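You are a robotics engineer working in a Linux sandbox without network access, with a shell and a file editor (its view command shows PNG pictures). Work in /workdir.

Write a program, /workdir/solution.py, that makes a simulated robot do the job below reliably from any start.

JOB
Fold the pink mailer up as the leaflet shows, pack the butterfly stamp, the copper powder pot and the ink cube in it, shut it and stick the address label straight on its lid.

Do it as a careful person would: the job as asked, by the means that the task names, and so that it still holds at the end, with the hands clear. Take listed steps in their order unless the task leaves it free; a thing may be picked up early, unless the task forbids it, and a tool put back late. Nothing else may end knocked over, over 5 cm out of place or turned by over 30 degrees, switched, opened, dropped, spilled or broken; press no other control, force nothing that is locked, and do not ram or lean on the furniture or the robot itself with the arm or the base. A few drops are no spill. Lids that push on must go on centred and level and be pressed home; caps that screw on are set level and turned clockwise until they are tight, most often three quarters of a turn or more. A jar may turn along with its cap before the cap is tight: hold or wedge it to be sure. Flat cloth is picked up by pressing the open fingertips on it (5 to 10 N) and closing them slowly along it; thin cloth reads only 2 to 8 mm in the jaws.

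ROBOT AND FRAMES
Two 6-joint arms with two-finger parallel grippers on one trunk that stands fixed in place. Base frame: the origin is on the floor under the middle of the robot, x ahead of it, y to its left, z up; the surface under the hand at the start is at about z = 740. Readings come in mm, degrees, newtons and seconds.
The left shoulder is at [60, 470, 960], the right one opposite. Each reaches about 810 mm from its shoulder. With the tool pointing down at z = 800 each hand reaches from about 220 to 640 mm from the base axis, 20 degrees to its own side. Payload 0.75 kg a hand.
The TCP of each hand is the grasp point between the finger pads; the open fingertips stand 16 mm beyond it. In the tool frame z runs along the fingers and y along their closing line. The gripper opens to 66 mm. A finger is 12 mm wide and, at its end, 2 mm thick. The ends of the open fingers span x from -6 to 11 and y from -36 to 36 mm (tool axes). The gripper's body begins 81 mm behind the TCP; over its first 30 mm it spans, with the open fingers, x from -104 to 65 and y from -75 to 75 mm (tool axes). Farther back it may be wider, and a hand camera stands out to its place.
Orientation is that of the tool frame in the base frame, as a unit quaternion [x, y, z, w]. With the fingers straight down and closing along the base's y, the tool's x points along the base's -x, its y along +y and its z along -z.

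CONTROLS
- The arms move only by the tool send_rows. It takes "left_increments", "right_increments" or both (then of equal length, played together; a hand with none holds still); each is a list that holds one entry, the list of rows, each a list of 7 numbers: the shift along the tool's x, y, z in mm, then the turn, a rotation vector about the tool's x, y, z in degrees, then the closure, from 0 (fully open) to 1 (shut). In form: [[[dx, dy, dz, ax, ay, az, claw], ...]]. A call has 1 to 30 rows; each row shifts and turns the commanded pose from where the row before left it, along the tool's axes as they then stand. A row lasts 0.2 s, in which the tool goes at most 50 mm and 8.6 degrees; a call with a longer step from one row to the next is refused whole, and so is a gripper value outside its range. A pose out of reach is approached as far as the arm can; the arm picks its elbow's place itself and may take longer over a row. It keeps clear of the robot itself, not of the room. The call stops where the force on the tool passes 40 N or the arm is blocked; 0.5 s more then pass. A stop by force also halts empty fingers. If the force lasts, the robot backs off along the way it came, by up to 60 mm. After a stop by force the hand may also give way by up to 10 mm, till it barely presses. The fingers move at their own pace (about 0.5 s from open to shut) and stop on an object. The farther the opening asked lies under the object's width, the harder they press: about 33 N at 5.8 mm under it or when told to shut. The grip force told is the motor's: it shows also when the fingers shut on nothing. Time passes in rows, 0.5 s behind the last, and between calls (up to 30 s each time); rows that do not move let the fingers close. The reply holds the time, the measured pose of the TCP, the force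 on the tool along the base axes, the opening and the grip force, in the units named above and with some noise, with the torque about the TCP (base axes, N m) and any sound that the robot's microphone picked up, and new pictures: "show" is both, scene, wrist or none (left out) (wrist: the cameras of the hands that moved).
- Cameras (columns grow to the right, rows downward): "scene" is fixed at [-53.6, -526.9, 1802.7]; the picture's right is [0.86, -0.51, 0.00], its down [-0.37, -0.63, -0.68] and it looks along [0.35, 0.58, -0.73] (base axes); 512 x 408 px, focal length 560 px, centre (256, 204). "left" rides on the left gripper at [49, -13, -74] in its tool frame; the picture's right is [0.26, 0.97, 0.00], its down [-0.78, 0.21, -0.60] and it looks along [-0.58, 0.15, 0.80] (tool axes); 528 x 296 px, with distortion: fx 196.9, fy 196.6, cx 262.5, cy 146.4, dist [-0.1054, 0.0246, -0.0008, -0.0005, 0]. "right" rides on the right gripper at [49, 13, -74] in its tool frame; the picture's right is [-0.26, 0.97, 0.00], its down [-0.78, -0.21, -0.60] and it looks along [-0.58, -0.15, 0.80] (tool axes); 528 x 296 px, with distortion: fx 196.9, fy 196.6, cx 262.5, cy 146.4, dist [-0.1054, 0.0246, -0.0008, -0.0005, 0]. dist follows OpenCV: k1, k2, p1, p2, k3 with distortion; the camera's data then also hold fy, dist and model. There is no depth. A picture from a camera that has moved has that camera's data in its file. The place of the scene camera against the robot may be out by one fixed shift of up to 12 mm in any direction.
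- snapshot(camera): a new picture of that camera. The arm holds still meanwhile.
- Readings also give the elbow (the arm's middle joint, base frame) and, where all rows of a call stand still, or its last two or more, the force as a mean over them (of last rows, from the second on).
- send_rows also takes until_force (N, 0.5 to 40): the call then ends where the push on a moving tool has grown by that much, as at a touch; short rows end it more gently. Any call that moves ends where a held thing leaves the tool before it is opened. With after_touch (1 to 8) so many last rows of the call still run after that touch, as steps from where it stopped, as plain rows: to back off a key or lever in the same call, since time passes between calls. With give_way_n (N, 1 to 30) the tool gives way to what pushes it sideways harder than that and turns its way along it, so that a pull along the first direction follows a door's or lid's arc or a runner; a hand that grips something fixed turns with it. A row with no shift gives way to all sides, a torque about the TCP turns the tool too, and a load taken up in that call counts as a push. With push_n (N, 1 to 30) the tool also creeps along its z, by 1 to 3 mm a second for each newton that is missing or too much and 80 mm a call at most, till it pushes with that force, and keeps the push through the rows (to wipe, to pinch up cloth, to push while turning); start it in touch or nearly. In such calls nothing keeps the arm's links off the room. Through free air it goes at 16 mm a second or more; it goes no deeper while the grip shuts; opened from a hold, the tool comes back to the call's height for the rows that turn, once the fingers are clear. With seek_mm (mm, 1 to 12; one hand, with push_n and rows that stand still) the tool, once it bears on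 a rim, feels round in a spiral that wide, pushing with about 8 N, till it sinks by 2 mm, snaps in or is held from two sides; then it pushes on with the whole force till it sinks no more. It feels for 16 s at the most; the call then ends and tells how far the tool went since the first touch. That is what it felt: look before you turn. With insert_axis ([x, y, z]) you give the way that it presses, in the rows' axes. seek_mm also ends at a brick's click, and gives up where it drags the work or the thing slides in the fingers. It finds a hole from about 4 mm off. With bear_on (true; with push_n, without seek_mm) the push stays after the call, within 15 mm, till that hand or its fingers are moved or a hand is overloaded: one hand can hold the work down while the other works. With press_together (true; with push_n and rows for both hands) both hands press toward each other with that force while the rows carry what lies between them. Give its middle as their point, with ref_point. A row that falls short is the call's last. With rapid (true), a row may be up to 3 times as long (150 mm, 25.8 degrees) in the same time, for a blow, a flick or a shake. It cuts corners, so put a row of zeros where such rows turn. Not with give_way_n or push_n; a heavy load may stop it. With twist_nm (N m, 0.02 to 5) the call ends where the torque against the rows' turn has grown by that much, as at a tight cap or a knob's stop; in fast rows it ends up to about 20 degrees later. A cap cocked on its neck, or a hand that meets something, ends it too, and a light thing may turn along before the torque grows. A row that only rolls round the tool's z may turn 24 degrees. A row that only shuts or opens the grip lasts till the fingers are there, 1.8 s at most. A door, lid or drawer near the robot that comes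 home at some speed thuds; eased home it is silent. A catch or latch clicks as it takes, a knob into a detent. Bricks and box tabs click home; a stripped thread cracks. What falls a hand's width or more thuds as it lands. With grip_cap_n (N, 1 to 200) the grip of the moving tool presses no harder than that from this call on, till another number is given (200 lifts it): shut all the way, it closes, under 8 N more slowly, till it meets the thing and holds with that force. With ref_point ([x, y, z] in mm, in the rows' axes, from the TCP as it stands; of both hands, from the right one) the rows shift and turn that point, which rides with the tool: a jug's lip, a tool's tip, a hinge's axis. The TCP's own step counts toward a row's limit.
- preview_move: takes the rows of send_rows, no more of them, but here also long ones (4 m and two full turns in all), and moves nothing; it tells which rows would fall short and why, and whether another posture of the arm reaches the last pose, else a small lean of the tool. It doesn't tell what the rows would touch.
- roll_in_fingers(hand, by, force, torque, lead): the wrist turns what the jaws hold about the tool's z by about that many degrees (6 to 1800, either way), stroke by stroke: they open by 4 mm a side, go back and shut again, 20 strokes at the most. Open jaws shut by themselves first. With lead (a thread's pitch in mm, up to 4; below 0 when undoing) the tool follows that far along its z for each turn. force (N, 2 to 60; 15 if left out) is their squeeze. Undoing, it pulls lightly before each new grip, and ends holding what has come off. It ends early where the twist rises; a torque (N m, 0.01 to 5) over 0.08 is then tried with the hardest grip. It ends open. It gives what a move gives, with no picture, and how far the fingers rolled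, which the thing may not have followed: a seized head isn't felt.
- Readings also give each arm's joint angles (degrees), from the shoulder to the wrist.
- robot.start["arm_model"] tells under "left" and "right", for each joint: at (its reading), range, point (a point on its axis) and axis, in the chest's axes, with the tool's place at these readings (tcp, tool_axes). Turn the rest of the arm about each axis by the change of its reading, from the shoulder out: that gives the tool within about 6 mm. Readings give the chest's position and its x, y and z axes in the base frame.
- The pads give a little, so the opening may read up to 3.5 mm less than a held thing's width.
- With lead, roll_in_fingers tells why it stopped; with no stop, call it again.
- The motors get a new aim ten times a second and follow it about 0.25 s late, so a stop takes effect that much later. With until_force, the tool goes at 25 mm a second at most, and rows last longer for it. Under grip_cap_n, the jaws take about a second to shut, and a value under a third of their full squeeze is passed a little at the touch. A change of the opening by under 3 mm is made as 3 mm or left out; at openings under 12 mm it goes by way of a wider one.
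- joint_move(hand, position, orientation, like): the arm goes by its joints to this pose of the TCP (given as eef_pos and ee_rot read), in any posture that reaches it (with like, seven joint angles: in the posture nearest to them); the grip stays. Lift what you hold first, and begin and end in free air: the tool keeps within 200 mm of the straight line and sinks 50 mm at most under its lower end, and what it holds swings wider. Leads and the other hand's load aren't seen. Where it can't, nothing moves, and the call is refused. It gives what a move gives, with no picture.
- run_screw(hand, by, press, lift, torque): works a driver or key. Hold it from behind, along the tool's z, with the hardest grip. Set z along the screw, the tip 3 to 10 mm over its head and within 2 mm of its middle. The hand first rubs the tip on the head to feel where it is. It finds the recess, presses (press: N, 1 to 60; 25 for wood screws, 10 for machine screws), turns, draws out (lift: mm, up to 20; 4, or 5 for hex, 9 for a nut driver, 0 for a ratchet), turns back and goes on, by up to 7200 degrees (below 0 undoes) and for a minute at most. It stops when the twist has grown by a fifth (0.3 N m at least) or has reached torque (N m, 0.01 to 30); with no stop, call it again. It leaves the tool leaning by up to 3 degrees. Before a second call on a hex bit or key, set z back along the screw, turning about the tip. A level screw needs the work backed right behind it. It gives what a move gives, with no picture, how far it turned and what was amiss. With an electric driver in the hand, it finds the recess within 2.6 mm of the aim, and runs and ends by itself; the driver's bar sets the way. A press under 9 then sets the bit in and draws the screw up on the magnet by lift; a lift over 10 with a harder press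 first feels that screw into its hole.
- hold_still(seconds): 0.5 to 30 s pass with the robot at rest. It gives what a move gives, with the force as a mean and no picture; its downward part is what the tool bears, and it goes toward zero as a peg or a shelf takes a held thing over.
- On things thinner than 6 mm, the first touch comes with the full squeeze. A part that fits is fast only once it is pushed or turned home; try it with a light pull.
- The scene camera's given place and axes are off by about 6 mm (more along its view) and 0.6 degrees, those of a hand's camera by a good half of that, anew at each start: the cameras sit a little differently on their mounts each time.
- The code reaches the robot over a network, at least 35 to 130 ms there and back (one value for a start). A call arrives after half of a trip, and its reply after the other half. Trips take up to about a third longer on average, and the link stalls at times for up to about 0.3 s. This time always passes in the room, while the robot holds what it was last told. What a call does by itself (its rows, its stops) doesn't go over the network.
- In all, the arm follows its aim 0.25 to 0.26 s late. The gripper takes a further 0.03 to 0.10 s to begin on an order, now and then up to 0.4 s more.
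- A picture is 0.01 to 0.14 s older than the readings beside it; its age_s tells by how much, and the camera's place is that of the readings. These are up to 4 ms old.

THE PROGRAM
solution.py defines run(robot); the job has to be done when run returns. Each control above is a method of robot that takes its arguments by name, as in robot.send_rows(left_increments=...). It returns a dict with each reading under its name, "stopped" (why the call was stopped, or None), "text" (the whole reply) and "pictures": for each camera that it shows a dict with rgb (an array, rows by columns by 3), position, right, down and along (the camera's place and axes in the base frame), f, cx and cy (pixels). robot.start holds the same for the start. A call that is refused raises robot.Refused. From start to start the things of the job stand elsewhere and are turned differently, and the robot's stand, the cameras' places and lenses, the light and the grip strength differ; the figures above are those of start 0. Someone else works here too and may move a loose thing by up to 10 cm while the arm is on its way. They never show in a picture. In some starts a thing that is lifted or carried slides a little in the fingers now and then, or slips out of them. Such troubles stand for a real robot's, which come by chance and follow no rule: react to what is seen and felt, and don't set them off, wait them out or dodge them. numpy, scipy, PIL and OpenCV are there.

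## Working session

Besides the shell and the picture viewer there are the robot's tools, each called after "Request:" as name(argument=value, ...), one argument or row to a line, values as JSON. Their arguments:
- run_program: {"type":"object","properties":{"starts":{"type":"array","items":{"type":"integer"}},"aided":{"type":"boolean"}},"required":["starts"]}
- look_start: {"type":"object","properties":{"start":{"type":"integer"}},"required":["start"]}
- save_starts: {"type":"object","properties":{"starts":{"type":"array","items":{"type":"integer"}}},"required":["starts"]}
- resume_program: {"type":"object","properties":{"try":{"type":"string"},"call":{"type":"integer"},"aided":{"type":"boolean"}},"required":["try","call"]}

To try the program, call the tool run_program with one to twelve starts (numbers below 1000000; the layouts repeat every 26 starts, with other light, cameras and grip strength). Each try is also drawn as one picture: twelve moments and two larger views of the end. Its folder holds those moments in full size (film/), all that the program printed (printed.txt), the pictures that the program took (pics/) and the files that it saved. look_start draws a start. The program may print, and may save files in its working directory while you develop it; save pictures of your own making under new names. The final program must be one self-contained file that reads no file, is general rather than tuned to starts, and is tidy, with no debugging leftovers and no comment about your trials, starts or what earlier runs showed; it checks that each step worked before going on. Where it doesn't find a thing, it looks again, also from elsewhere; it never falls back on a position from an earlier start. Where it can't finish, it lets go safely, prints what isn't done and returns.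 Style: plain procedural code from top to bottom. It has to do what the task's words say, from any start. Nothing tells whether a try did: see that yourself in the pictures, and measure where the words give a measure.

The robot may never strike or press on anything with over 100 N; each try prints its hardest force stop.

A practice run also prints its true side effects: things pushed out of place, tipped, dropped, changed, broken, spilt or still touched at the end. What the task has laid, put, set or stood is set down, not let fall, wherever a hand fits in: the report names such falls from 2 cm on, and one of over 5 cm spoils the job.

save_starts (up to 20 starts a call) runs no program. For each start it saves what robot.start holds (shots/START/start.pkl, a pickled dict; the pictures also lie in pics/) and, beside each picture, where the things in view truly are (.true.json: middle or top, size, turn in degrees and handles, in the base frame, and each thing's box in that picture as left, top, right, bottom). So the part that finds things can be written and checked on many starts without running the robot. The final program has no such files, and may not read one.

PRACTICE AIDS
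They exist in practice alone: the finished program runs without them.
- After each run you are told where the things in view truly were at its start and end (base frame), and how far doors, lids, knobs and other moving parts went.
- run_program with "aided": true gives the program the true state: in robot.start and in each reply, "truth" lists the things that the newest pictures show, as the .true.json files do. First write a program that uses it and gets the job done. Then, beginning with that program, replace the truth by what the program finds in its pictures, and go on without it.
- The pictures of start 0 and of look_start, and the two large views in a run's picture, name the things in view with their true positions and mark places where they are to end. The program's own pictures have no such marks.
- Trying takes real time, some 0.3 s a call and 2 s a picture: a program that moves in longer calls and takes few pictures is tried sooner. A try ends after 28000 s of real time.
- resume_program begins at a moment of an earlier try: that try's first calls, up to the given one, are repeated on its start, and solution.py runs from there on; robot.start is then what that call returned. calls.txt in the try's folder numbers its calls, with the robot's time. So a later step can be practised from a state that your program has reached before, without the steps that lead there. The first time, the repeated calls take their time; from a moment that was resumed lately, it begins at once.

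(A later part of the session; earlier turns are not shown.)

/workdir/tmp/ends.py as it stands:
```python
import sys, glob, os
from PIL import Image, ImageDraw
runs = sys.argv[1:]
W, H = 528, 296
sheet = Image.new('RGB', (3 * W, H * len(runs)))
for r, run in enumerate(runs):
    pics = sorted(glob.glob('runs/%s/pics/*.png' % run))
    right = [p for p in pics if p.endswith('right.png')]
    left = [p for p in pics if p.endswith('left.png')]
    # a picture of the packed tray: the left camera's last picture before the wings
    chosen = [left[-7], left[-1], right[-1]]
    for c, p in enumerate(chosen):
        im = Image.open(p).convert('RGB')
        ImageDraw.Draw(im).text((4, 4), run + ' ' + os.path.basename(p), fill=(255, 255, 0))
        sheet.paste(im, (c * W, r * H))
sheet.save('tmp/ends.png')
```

View /workdir/tmp/ends.png

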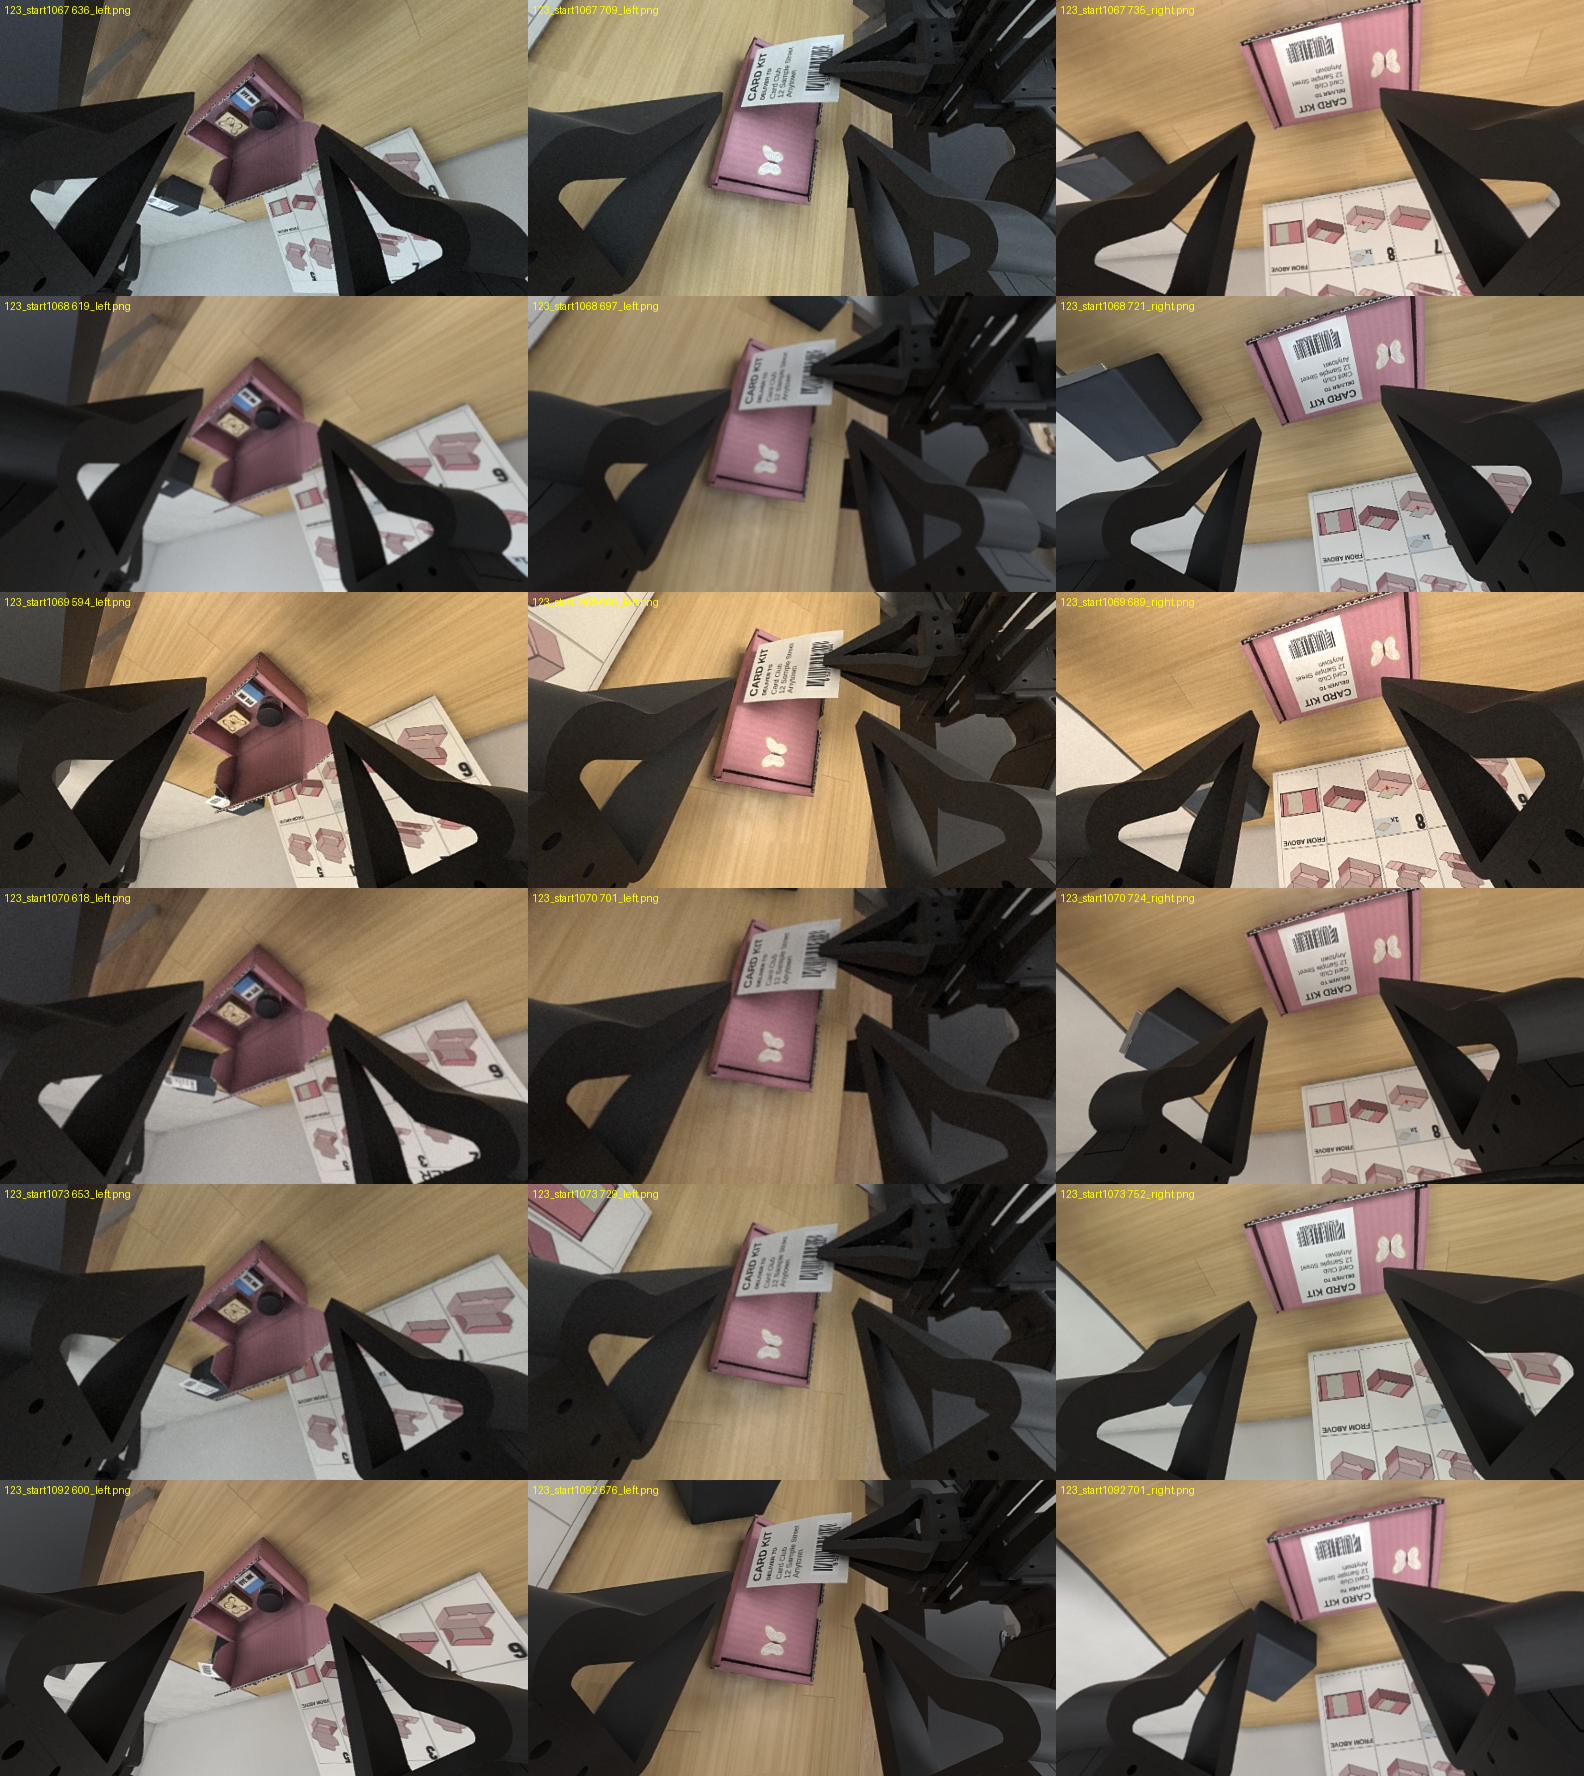

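Request:
run_program(
  starts=[1071,1072,1074,1075,1077,1081],
)

```text
start 1071: the program ran to its end; ended at 1452 s after 683 calls; force stops 0; side effects: none; picture: runs/124_start1071/film.png
truly, at the start (base frame, mm): pink mailer middle [389.0, 16.0, 741.0], turned -90.0 degrees; butterfly stamp middle [602.0, 314.0, 752.0], turned -46.0 degrees; pink mailer inside top [393.0, 16.0, 743.0], turned -90.0 degrees; copper powder pot middle [434.0, 269.0, 758.0], turned 44.0 degrees; ink cube middle [339.0, 267.0, 750.0], turned 86.0 degrees; address label middle [443.0, -284.0, 815.0], turned -119.0 degrees; pink mailer right front ear middle [313.0, -91.0, 741.0], turned to -0.0 degrees (shut 90.0, open 0.0); pink mailer right outer wall middle [390.0, -99.0, 741.0], turned to -0.0 degrees (shut 90.0, open 0.0); pink mailer right wall top middle [390.0, -128.0, 741.0], turned to -0.0 degrees (shut 90.0, open 0.0); pink mailer front wall middle [311.0, 16.0, 741.0], turned to 0.0 degrees (shut 90.0, open 0.0); pink mailer right inner wall middle [390.0, -157.0, 741.0], turned to 0.0 degrees (shut 90.0, open 0.0); pink mailer right back ear middle [466.0, -90.0, 741.0], turned to 0.0 degrees (shut 90.0, open 0.0); pink mailer back wall middle [467.0, 17.0, 741.0], turned to -0.0 degrees (shut 90.0, open 0.0); pink mailer left front ear middle [312.0, 123.0, 741.0], turned to -0.0 degrees (shut 90.0, open 0.0); pink mailer right lid wing middle [545.0, -79.0, 741.0], turned to 0.0 degrees (shut 90.0, open 0.0); pink mailer left outer wall middle [388.0, 131.0, 741.0], turned to -0.0 degrees (shut 90.0, open 0.0)
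truly, at the end (base frame, mm): pink mailer middle [402.0, 2.0, 742.0], turned -88.0 degrees; address label middle [401.0, -22.0, 794.0], turned -89.0 degrees; label feeder middle [477.0, -303.0, 777.0], turned -119.0 degrees; pink mailer left wall top middle [399.0, 87.0, 794.0], turned to 94.9 degrees (shut 90.0, open 0.0); pink mailer right wall top middle [404.0, -84.0, 794.0], turned to 93.3 degrees (shut 90.0, open 0.0); pink mailer left outer wall middle [399.0, 90.0, 768.0], turned to 89.5 degrees (shut 90.0, open 0.0); pink mailer right outer wall middle [404.0, -87.0, 768.0], turned to 89.5 degrees (shut 90.0, open 0.0); pink mailer left inner wall middle [399.0, 83.0, 768.0], turned to 84.3 degrees (shut 90.0, open 0.0); pink mailer left lid wing middle [400.0, 78.0, 773.0], turned to 93.4 degrees (shut 90.0, open 0.0); pink mailer lid middle [402.0, 2.0, 792.0], turned to 91.5 degrees (shut 90.0, open 0.0); pink mailer front wall middle [350.0, 0.0, 768.0], turned to 89.3 degrees (shut 90.0, open 0.0)
truly, parts that move: pink mailer right front ear turns from 90 (shut) to 0 (open) degrees: -0 at the start, -61.4 to 172 on the way, 89.4 at the end; pink mailer right outer wall turns from 90 (shut) to 0 (open) degrees: -0 at the start, -0 to 90.5 on the way, 89.5 at the end; pink mailer right wall top turns from 90 (shut) to 0 (open) degrees: -0 at the start, -0 to 99.2 on the way, 93.3 at the end; pink mailer front wall turns from 90 (shut) to 0 (open) degrees: 0 at the start, 0 to 156.7 on the way, 89.3 at the end; pink mailer right inner wall turns from 90 (shut) to 0 (open) degrees: 0 at the start, 0 to 105.3 on the way, 85.9 at the end; pink mailer right back ear turns from 90 (shut) to 0 (open) degrees: 0 at the start, 0 to 172 on the way, 89.4 at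 the end; pink mailer back wall turns from 90 (shut) to 0 (open) degrees: -0 at the start, -0 to 91.3 on the way, 91.2 at the end; pink mailer left front ear turns from 90 (shut) to 0 (open) degrees: -0 at the start, -61.4 to 169.5 on the way, 89.4 at the end

start 1072: the program ran to its end; ended at 1338 s after 627 calls; force stops 0; side effects: none; picture: runs/124_start1072/film.png
truly, at the start (base frame, mm): pink mailer middle [362.0, -18.0, 741.0], turned -76.0 degrees; butterfly stamp middle [448.0, 296.0, 752.0], turned -160.0 degrees; pink mailer inside top [366.0, -17.0, 743.0], turned -76.0 degrees; copper powder pot middle [429.0, 412.0, 758.0], turned -177.0 degrees; ink cube middle [312.0, 316.0, 750.0], turned -143.0 degrees; address label middle [393.0, -330.0, 815.0], turned -79.0 degrees; pink mailer front wall middle [287.0, -37.0, 741.0], turned to 0.0 degrees (shut 90.0, open 0.0); pink mailer right outer wall middle [391.0, -130.0, 741.0], turned to -0.0 degrees (shut 90.0, open 0.0); pink mailer right front ear middle [314.0, -141.0, 741.0], turned to -0.0 degrees (shut 90.0, open 0.0); pink mailer right wall top middle [398.0, -159.0, 741.0], turned to -0.0 degrees (shut 90.0, open 0.0); pink mailer back wall middle [438.0, 1.0, 741.0], turned to -0.0 degrees (shut 90.0, open 0.0); pink mailer right back ear middle [463.0, -103.0, 741.0], turned to 0.0 degrees (shut 90.0, open 0.0); pink mailer right inner wall middle [405.0, -187.0, 741.0], turned to -0.0 degrees (shut 90.0, open 0.0); pink mailer left inner wall middle [319.0, 150.0, 741.0], turned to -0.0 degrees (shut 90.0, open 0.0); pink mailer left front ear middle [261.0, 67.0, 741.0], turned to -0.0 degrees (shut 90.0, open 0.0); pink mailer left outer wall middle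 [334.0, 93.0, 741.0], turned to -0.0 degrees (shut 90.0, open 0.0)
truly, at the end (base frame, mm): pink mailer middle [400.0, 11.0, 742.0], turned -90.0 degrees; address label middle [400.0, -11.0, 794.0], turned -91.0 degrees; label feeder middle [430.0, -323.0, 777.0], turned -79.0 degrees; pink mailer left wall top middle [400.0, 96.0, 794.0], turned to 94.9 degrees (shut 90.0, open 0.0); pink mailer left outer wall middle [399.0, 99.0, 768.0], turned to 89.5 degrees (shut 90.0, open 0.0); pink mailer left inner wall middle [400.0, 92.0, 768.0], turned to 84.3 degrees (shut 90.0, open 0.0); pink mailer left lid wing middle [400.0, 87.0, 773.0], turned to 93.0 degrees (shut 90.0, open 0.0); pink mailer right wall top middle [401.0, -75.0, 795.0], turned to 82.2 degrees (shut 90.0, open 0.0); pink mailer right outer wall middle [401.0, -78.0, 768.0], turned to 89.5 degrees (shut 90.0, open 0.0); pink mailer right inner wall middle [401.0, -71.0, 770.0], turned to 97.0 degrees (shut 90.0, open 0.0); pink mailer lid middle [401.0, 11.0, 792.0], turned to 91.5 degrees (shut 90.0, open 0.0); pink mailer front wall middle [348.0, 10.0, 768.0], turned to 89.3 degrees (shut 90.0, open 0.0)
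truly, parts that move: pink mailer front wall turns from 90 (shut) to 0 (open) degrees: 0 at the start, 0 to 159.2 on the way, 89.3 at the end; pink mailer right outer wall turns from 90 (shut) to 0 (open) degrees: -0 at the start, -0 to 90.5 on the way, 89.5 at the end; pink mailer right front ear turns from 90 (shut) to 0 (open) degrees: -0 at the start, -71.5 to 169.9 on the way, 89.4 at the end; pink mailer right wall top turns from 90 (shut) to 0 (open) degrees: -0 at the start, -0 to 99.1 on the way, 82.2 at the end; pink mailer back wall turns from 90 (shut) to 0 (open) degrees: -0 at the start, -0 to 91.4 on the way, 91.2 at the end; pink mailer right back ear turns from 90 (shut) to 0 (open) degrees: 0 at the start, 0 to 172 on the way, 89.5 at the end; pink mailer right inner wall turns from 90 (shut) to 0 (open) degrees: -0 at the start, -0 to 106.8 on the way, 97 at the end; pink mailer left inner wall turns from 90 (shut) to 0 (open) degrees: -0 at the start, -0 to 105.6 on the way, 84.3 at the end

start 1074: the program ran to its end; ended at 1369 s after 646 calls; force stops 0; side effects: none; picture: runs/124_start1074/film.png
truly, at the start (base frame, mm): pink mailer middle [292.0, -75.0, 741.0], turned -89.0 degrees; butterfly stamp middle [440.0, 152.0, 752.0], turned -25.0 degrees; pink mailer inside top [296.0, -75.0, 743.0], turned -89.0 degrees; copper powder pot middle [488.0, 248.0, 758.0], turned 5.0 degrees; ink cube middle [299.0, 207.0, 750.0], turned -150.0 degrees; address label middle [441.0, -305.0, 815.0], turned -112.0 degrees; pink mailer right back ear middle [371.0, -181.0, 741.0], turned to 0.0 degrees (shut 90.0, open 0.0); pink mailer right lid wing middle [449.0, -168.0, 741.0], turned to 0.0 degrees (shut 90.0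, open 0.0); pink mailer right outer wall middle [295.0, -190.0, 741.0], turned to -0.0 degrees (shut 90.0, open 0.0); pink mailer right wall top middle [295.0, -220.0, 741.0], turned to -0.0 degrees (shut 90.0, open 0.0); pink mailer right inner wall middle [296.0, -249.0, 741.0], turned to 0.0 degrees (shut 90.0, open 0.0); pink mailer back wall middle [371.0, -73.0, 741.0], turned to -0.0 degrees (shut 90.0, open 0.0); label feeder middle [476.0, -319.0, 777.0], turned -112.0 degrees; pink mailer left inner wall middle [289.0, 99.0, 741.0], turned to 0.0 degrees (shut 90.0, open 0.0); pink mailer lid middle [447.0, -72.0, 741.0], turned to -0.0 degrees (shut 90.0, open 0.0); pink mailer left wall top middle [290.0, 70.0, 741.0], turned to -0.0 degrees (shut 90.0, open 0.0)
truly, at the end (base frame, mm): pink mailer middle [399.0, 2.0, 741.0], turned -90.0 degrees; address label middle [399.0, -18.0, 794.0], turned -91.0 degrees; label feeder middle [476.0, -319.0, 777.0], turned -112.0 degrees; pink mailer left wall top middle [400.0, 88.0, 794.0], turned to 94.8 degrees (shut 90.0, open 0.0); pink mailer right wall top middle [399.0, -83.0, 795.0], turned to 87.5 degrees (shut 90.0, open 0.0); pink mailer left outer wall middle [400.0, 91.0, 768.0], turned to 89.5 degrees (shut 90.0, open 0.0); pink mailer left inner wall middle [400.0, 84.0, 768.0], turned to 84.4 degrees (shut 90.0, open 0.0); pink mailer right outer wall middle [399.0, -86.0, 768.0], turned to 89.5 degrees (shut 90.0, open 0.0); pink mailer left lid wing middle [400.0, 78.0, 773.0], turned to 93.2 degrees (shut 90.0, open 0.0); pink mailer right inner wall middle [399.0, -79.0, 769.0], turned to 91.7 degrees (shut 90.0, open 0.0); pink mailer lid middle [400.0, 2.0, 792.0], turned to 91.5 degrees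 (shut 90.0, open 0.0); pink mailer front wall middle [347.0, 3.0, 768.0], turned to 89.3 degrees (shut 90.0, open 0.0)
truly, parts that move: pink mailer right back ear turns from 90 (shut) to 0 (open) degrees: 0 at the start, 0 to 172 on the way, 89.4 at the end; pink mailer right lid wing turns from 90 (shut) to 0 (open) degrees: 0 at the start, 0 to 172 on the way, 92.4 at the end; pink mailer right outer wall turns from 90 (shut) to 0 (open) degrees: -0 at the start, -0 to 90.5 on the way, 89.5 at the end; pink mailer right wall top turns from 90 (shut) to 0 (open) degrees: -0 at the start, -0 to 99.5 on the way, 87.5 at the end; pink mailer right inner wall turns from 90 (shut) to 0 (open) degrees: 0 at the start, 0 to 107.9 on the way, 91.7 at the end; pink mailer back wall turns from 90 (shut) to 0 (open) degrees: -0 at the start, -0 to 91.4 on the way, 91.2 at the end; pink mailer left inner wall turns from 90 (shut) to 0 (open) degrees: 0 at the start, 0 to 106 on the way, 84.4 at the end; pink mailer lid turns from 90 (shut) to 0 (open) degrees: -0 at the start, -1 to 91.5 on the way, 91.5 at the end

start 1075: the program ran to its end; ended at 1411 s after 670 calls; force stops 0; side effects: none; picture: runs/124_start1075/film.png
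truly, at the start (base frame, mm): pink mailer middle [362.0, 10.0, 741.0], turned -125.0 degrees; butterfly stamp middle [284.0, 213.0, 752.0], turned -16.0 degrees; pink mailer inside top [365.0, 8.0, 743.0], turned -125.0 degrees; copper powder pot middle [428.0, 344.0, 758.0], turned 57.0 degrees; ink cube middle [426.0, 271.0, 750.0], turned 23.0 degrees; address label middle [463.0, -254.0, 815.0], turned -120.0 degrees; pink mailer right back ear middle [363.0, -122.0, 741.0], turned to 0.0 degrees (shut 90.0, open 0.0); pink mailer right outer wall middle [296.0, -84.0, 741.0], turned to -0.0 degrees (shut 90.0, open 0.0); pink mailer right wall top middle [279.0, -109.0, 741.0], turned to -0.0 degrees (shut 90.0, open 0.0); pink mailer back wall middle [426.0, -35.0, 741.0], turned to -0.0 degrees (shut 90.0, open 0.0); pink mailer right inner wall middle [262.0, -132.0, 741.0], turned to -0.0 degrees (shut 90.0, open 0.0); pink mailer right lid wing middle [434.0, -157.0, 741.0], turned to 0.0 degrees (shut 90.0, open 0.0); pink mailer right front ear middle [237.0, -34.0, 741.0], turned to -0.0 degrees (shut 90.0, open 0.0); pink mailer lid middle [488.0, -78.0, 741.0], turned to -0.0 degrees (shut 90.0, open 0.0); pink mailer front wall middle [298.0, 55.0, 741.0], turned to 0.0 degrees (shut 90.0, open 0.0); pink mailer left back ear middle [486.0, 54.0, 741.0], turned to 0.0 degrees (shut 90.0, open 0.0)
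truly, at the end (base frame, mm): pink mailer middle [409.0, -2.0, 741.0], turned -91.0 degrees; address label middle [409.0, -27.0, 794.0], turned -91.0 degrees; label feeder middle [496.0, -273.0, 777.0], turned -120.0 degrees; pink mailer right wall top middle [409.0, -87.0, 794.0], turned to 92.8 degrees (shut 90.0, open 0.0); pink mailer left wall top middle [410.0, 83.0, 794.0], turned to 94.5 degrees (shut 90.0, open 0.0); pink mailer right outer wall middle [408.0, -91.0, 768.0], turned to 89.5 degrees (shut 90.0, open 0.0); pink mailer left outer wall middle [410.0, 86.0, 768.0], turned to 89.5 degrees (shut 90.0, open 0.0); pink mailer right lid wing middle [409.0, -78.0, 773.0], turned to 93.0 degrees (shut 90.0, open 0.0); pink mailer left inner wall middle [410.0, 79.0, 768.0], turned to 84.7 degrees (shut 90.0, open 0.0); pink mailer left lid wing middle [411.0, 74.0, 773.0], turned to 92.2 degrees (shut 90.0, open 0.0); pink mailer lid middle [410.0, -2.0, 792.0], turned to 91.5 degrees (shut 90.0, open 0.0); pink mailer front wall middle [358.0, -2.0, 768.0], turned to 89.3 degrees (shut 90.0, open 0.0)
truly, parts that move: pink mailer right back ear turns from 90 (shut) to 0 (open) degrees: 0 at the start, 0 to 172 on the way, 89.4 at the end; pink mailer right outer wall turns from 90 (shut) to 0 (open) degrees: -0 at the start, -0 to 90.5 on the way, 89.5 at the end; pink mailer right wall top turns from 90 (shut) to 0 (open) degrees: -0 at the start, -0 to 98.3 on the way, 92.8 at the end; pink mailer back wall turns from 90 (shut) to 0 (open) degrees: -0 at the start, -0 to 91.2 on the way, 91.2 at the end; pink mailer right inner wall turns from 90 (shut) to 0 (open) degrees: -0 at the start, -0 to 108.3 on the way, 86.4 at the end; pink mailer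 right lid wing turns from 90 (shut) to 0 (open) degrees: 0 at the start, 0 to 172 on the way, 93 at the end; pink mailer right front ear turns from 90 (shut) to 0 (open) degrees: -0 at the start, -58.1 to 164.2 on the way, 89.4 at the end; pink mailer lid turns from 90 (shut) to 0 (open) degrees: -0 at the start, -1 to 91.5 on the way, 91.5 at the end

start 1077: the program ran to its end; ended at 1356 s after 627 calls; force stops 0; side effects: none; picture: runs/124_start1077/film.png
truly, at the start (base frame, mm): pink mailer middle [346.0, -3.0, 741.0], turned -83.0 degrees; butterfly stamp middle [357.0, 435.0, 752.0], turned -20.0 degrees; pink mailer inside top [350.0, -3.0, 743.0], turned -83.0 degrees; copper powder pot middle [487.0, 204.0, 758.0], turned 89.0 degrees; ink cube middle [504.0, 374.0, 750.0], turned -10.0 degrees; address label middle [486.0, -287.0, 815.0], turned -86.0 degrees; pink mailer back wall middle [423.0, 6.0, 741.0], turned to -0.0 degrees (shut 90.0, open 0.0); pink mailer right outer wall middle [359.0, -117.0, 741.0], turned to -0.0 degrees (shut 90.0, open 0.0); pink mailer front wall middle [268.0, -12.0, 741.0], turned to 0.0 degrees (shut 90.0, open 0.0); pink mailer left inner wall middle [326.0, 169.0, 741.0], turned to 0.0 degrees (shut 90.0, open 0.0); pink mailer right back ear middle [434.0, -101.0, 741.0], turned to 0.0 degrees (shut 90.0, open 0.0); pink mailer right front ear middle [282.0, -119.0, 741.0], turned to -0.0 degrees (shut 90.0, open 0.0); pink mailer right wall top middle [362.0, -147.0, 741.0], turned to -0.0 degrees (shut 90.0, open 0.0); pink mailer left wall top middle [329.0, 141.0, 741.0], turned to -0.0 degrees (shut 90.0, open 0.0); pink mailer right inner wall middle [365.0, -176.0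, 741.0], turned to -0.0 degrees (shut 90.0, open 0.0); pink mailer left outer wall middle [332.0, 111.0, 741.0], turned to -0.0 degrees (shut 90.0, open 0.0)
truly, at the end (base frame, mm): pink mailer middle [406.0, 7.0, 741.0], turned -93.0 degrees; address label middle [403.0, -17.0, 794.0], turned -94.0 degrees; label feeder middle [524.0, -285.0, 777.0], turned -86.0 degrees; pink mailer left wall top middle [409.0, 92.0, 794.0], turned to 94.8 degrees (shut 90.0, open 0.0); pink mailer left outer wall middle [410.0, 96.0, 768.0], turned to 89.5 degrees (shut 90.0, open 0.0); pink mailer right wall top middle [402.0, -78.0, 794.0], turned to 93.4 degrees (shut 90.0, open 0.0); pink mailer left inner wall middle [409.0, 89.0, 768.0], turned to 84.4 degrees (shut 90.0, open 0.0); pink mailer left lid wing middle [410.0, 83.0, 773.0], turned to 93.0 degrees (shut 90.0, open 0.0); pink mailer right outer wall middle [402.0, -81.0, 768.0], turned to 89.5 degrees (shut 90.0, open 0.0); pink mailer right inner wall middle [402.0, -74.0, 768.0], turned to 85.8 degrees (shut 90.0, open 0.0); pink mailer front wall middle [354.0, 10.0, 768.0], turned to 89.3 degrees (shut 90.0, open 0.0); pink mailer lid middle [406.0, 7.0, 792.0], turned to 91.5 degrees (shut 90.0, open 0.0)
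truly, parts that move: pink mailer back wall turns from 90 (shut) to 0 (open) degrees: -0 at the start, -0 to 91.2 on the way, 91.2 at the end; pink mailer right outer wall turns from 90 (shut) to 0 (open) degrees: -0 at the start, -0 to 90.5 on the way, 89.5 at the end; pink mailer front wall turns from 90 (shut) to 0 (open) degrees: 0 at the start, 0 to 158.9 on the way, 89.3 at the end; pink mailer left inner wall turns from 90 (shut) to 0 (open) degrees: 0 at the start, 0 to 106.4 on the way, 84.4 at the end; pink mailer right back ear turns from 90 (shut) to 0 (open) degrees: 0 at the start, 0 to 172 on the way, 89.4 at the end; pink mailer right front ear turns from 90 (shut) to 0 (open) degrees: -0 at the start, -70.2 to 172 on the way, 89.4 at the end; pink mailer right wall top turns from 90 (shut) to 0 (open) degrees: -0 at the start, -0 to 99.1 on the way, 93.4 at the end; pink mailer left wall top turns from 90 (shut) to 0 (open) degrees: -0 at the start, -0 to 99.2 on the way, 94.8 at the end

start 1081: the program ran to its end; ended at 1576 s after 699 calls; force stops 1, the hardest at 40 N; side effects: none; picture: runs/124_start1081/film.png
truly, at the start (base frame, mm): pink mailer middle [421.0, 45.0, 741.0], turned 79.0 degrees; butterfly stamp middle [502.0, 407.0, 752.0], turned -88.0 degrees; pink mailer inside top [417.0, 45.0, 743.0], turned 79.0 degrees; copper powder pot middle [574.0, 299.0, 758.0], turned -32.0 degrees; ink cube middle [477.0, 340.0, 750.0], turned 164.0 degrees; address label middle [346.0, -294.0, 815.0], turned -66.0 degrees; pink mailer left back ear middle [326.0, -46.0, 741.0], turned to 0.0 degrees (shut 90.0, open 0.0); pink mailer left outer wall middle [399.0, -68.0, 741.0], turned to -0.0 degrees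 (shut 90.0, open 0.0); pink mailer left wall top middle [394.0, -98.0, 741.0], turned to -0.0 degrees (shut 90.0, open 0.0); pink mailer back wall middle [344.0, 60.0, 741.0], turned to -0.0 degrees (shut 90.0, open 0.0); pink mailer left lid wing middle [251.0, -20.0, 741.0], turned to 0.0 degrees (shut 90.0, open 0.0); pink mailer left inner wall middle [388.0, -126.0, 741.0], turned to 0.0 degrees (shut 90.0, open 0.0); pink mailer left front ear middle [476.0, -75.0, 741.0], turned to -0.0 degrees (shut 90.0, open 0.0); pink mailer lid middle [269.0, 74.0, 741.0], turned to -0.0 degrees (shut 90.0, open 0.0); pink mailer front wall middle [497.0, 30.0, 741.0], turned to 0.0 degrees (shut 90.0, open 0.0); pink mailer right inner wall middle [454.0, 215.0, 741.0], turned to -0.0 degrees (shut 90.0, open 0.0)
truly, at the end (base frame, mm): pink mailer middle [401.0, 14.0, 742.0], turned -89.0 degrees; address label middle [399.0, -12.0, 794.0], turned -90.0 degrees; label feeder middle [381.0, -279.0, 777.0], turned -66.0 degrees; pink mailer left wall top middle [399.0, 99.0, 794.0], turned to 94.9 degrees (shut 90.0, open 0.0); pink mailer left outer wall middle [399.0, 103.0, 768.0], turned to 89.5 degrees (shut 90.0, open 0.0); pink mailer left inner wall middle [399.0, 96.0, 768.0], turned to 84.3 degrees (shut 90.0, open 0.0); pink mailer left lid wing middle [400.0, 90.0, 773.0], turned to 93.3 degrees (shut 90.0, open 0.0); pink mailer right wall top middle [403.0, -71.0, 794.0], turned to 93.5 degrees (shut 90.0, open 0.0); pink mailer right outer wall middle [403.0, -74.0, 768.0], turned to 89.5 degrees (shut 90.0, open 0.0); pink mailer right inner wall middle [403.0, -67.0, 768.0], turned to 85.7 degrees (shut 90.0, open 0.0); pink mailer lid middle [402.0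, 14.0, 792.0], turned to 91.5 degrees (shut 90.0, open 0.0); pink mailer front wall middle [349.0, 13.0, 768.0], turned to 89.3 degrees (shut 90.0, open 0.0)
truly, parts that move: pink mailer left back ear turns from 90 (shut) to 0 (open) degrees: 0 at the start, 0 to 172 on the way, 89.4 at the end; pink mailer left outer wall turns from 90 (shut) to 0 (open) degrees: -0 at the start, -0 to 90.5 on the way, 89.5 at the end; pink mailer left wall top turns from 90 (shut) to 0 (open) degrees: -0 at the start, -0 to 98.9 on the way, 94.9 at the end; pink mailer back wall turns from 90 (shut) to 0 (open) degrees: -0 at the start, -0.1 to 91.4 on the way, 91.2 at the end; pink mailer left lid wing turns from 90 (shut) to 0 (open) degrees: 0 at the start, 0 to 172 on the way, 93.3 at the end; pink mailer left inner wall turns from 90 (shut) to 0 (open) degrees: 0 at the start, 0 to 106.1 on the way, 84.3 at the end; pink mailer left front ear turns from 90 (shut) to 0 (open) degrees: -0 at the start, -72.8 to 172 on the way, 89.4 at the end; pink mailer lid turns from 90 (shut) to 0 (open) degrees: -0 at the start, -0.7 to 91.5 on the way, 91.5 at the end
```

```bash
cd /workdir && cmp solution.py tmp/solution_123.py && echo SAME && python3 tmp/ends.py 124_start1071 124_start1072 124_start1074 124_start1075 124_start1077 124_start1081; ls -la tmp/ends.png; wc -l solution.py
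```

```text
SAME
-rw-r--r-- 1 agent agent 3825790 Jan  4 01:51 tmp/ends.png
2162 solution.py
```

View /workdir/tmp/ends.png

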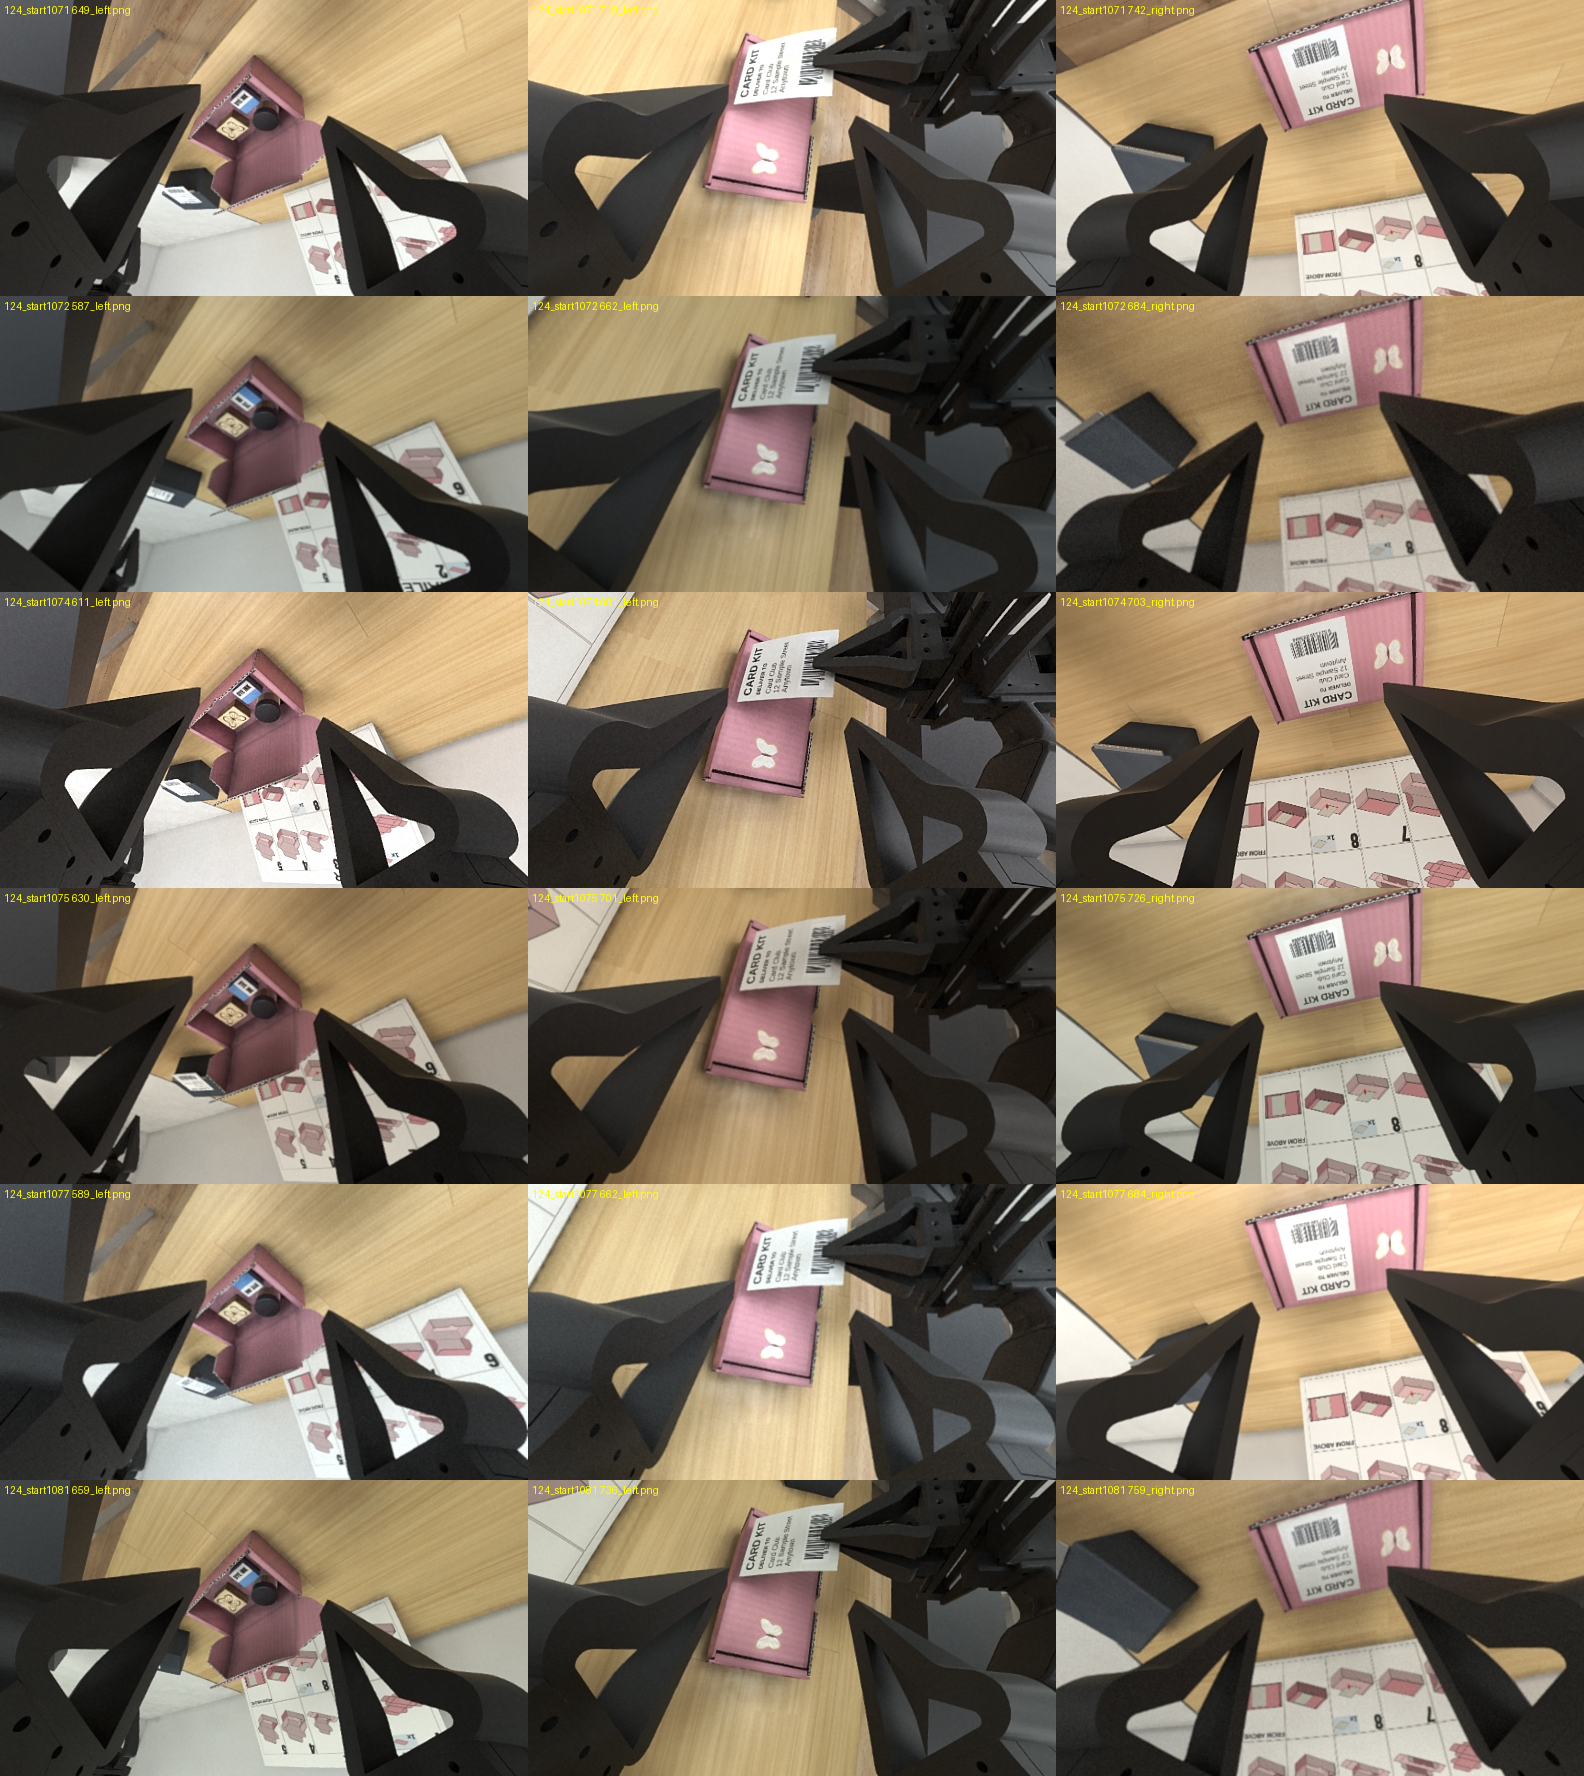

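```bash
cd /workdir && D=$(dirname $(find . -type d -name "124_start1081" | head -1)); echo $D; ls $D/124_start1081; for d in $D/123_start* $D/124_start*; do echo "== $d"; cat $d/printed.txt | head -20; done; head -5 $D/124_start1081/calls.txt; grep -n -i -E "stop|slip|left the|40" $D/124_start1081/calls.txt | grep -i -E "stop|slip|left the" | head -30
```

```text
./runs
calls.txt
film
film.png
pics
printed.txt
solution.py
== ./runs/123_start1067
== ./runs/123_start1068
== ./runs/123_start1069
== ./runs/123_start1070
== ./runs/123_start1073
== ./runs/123_start1092
== ./runs/124_start1071
== ./runs/124_start1072
== ./runs/124_start1074
== ./runs/124_start1075
== ./runs/124_start1077
== ./runs/124_start1081
1 2.4 s send_rows
2 6.2 s send_rows
3 9.3 s send_rows
4 12.3 s send_rows
5 12.4 s snapshot
```

```bash
cd /workdir && grep -n -E "open\(|pickle|truth|imwrite|\.save\(|np\.load|json" solution.py; grep -n -i -E "#.*(trial|start [0-9]|earlier run|debug|todo)" solution.py; python3 -c "import ast;ast.parse(open('solution.py').read());print('parses')"; sed -n 1,20p solution.py; grep -n "print(" solution.py
```

```text
parses
"""Fold the pink mailer, pack the stamp, the pot and the ink cube, shut the lid and stick the label on.

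The hands' cameras find the flat blank, and its outline serves to calibrate both arms. A model of the mailer's panels
is then fitted to new pictures after each fold. One hand holds the card while the other folds it, each crease well
past square, since the card springs back. The list in steps() is the plan; each step checks its result and is
repeated if need be.

Lengths are in mm, forces in N, and angles in degrees except those of the joints. The mailer's own frame has its
origin in the middle of the base, u across the width to the right and v toward the lid.
"""
import re

import cv2
import numpy as np
from scipy.optimize import least_squares, minimize
from scipy.spatial import cKDTree
from scipy.spatial.transform import Rotation

HANDS = ('left', 'right')
SIDE = {'left': -1, 'right': 1}
1345:            print('The %s hand did not get clear: %s' % (h, trouble))
1367:            print('Trouble while trying to %s: %s' % (what, trouble))
2160:        print('Stopped: %s. Not done: %s.' % (trouble, '; '.join(step[0] for step in todo)))
```

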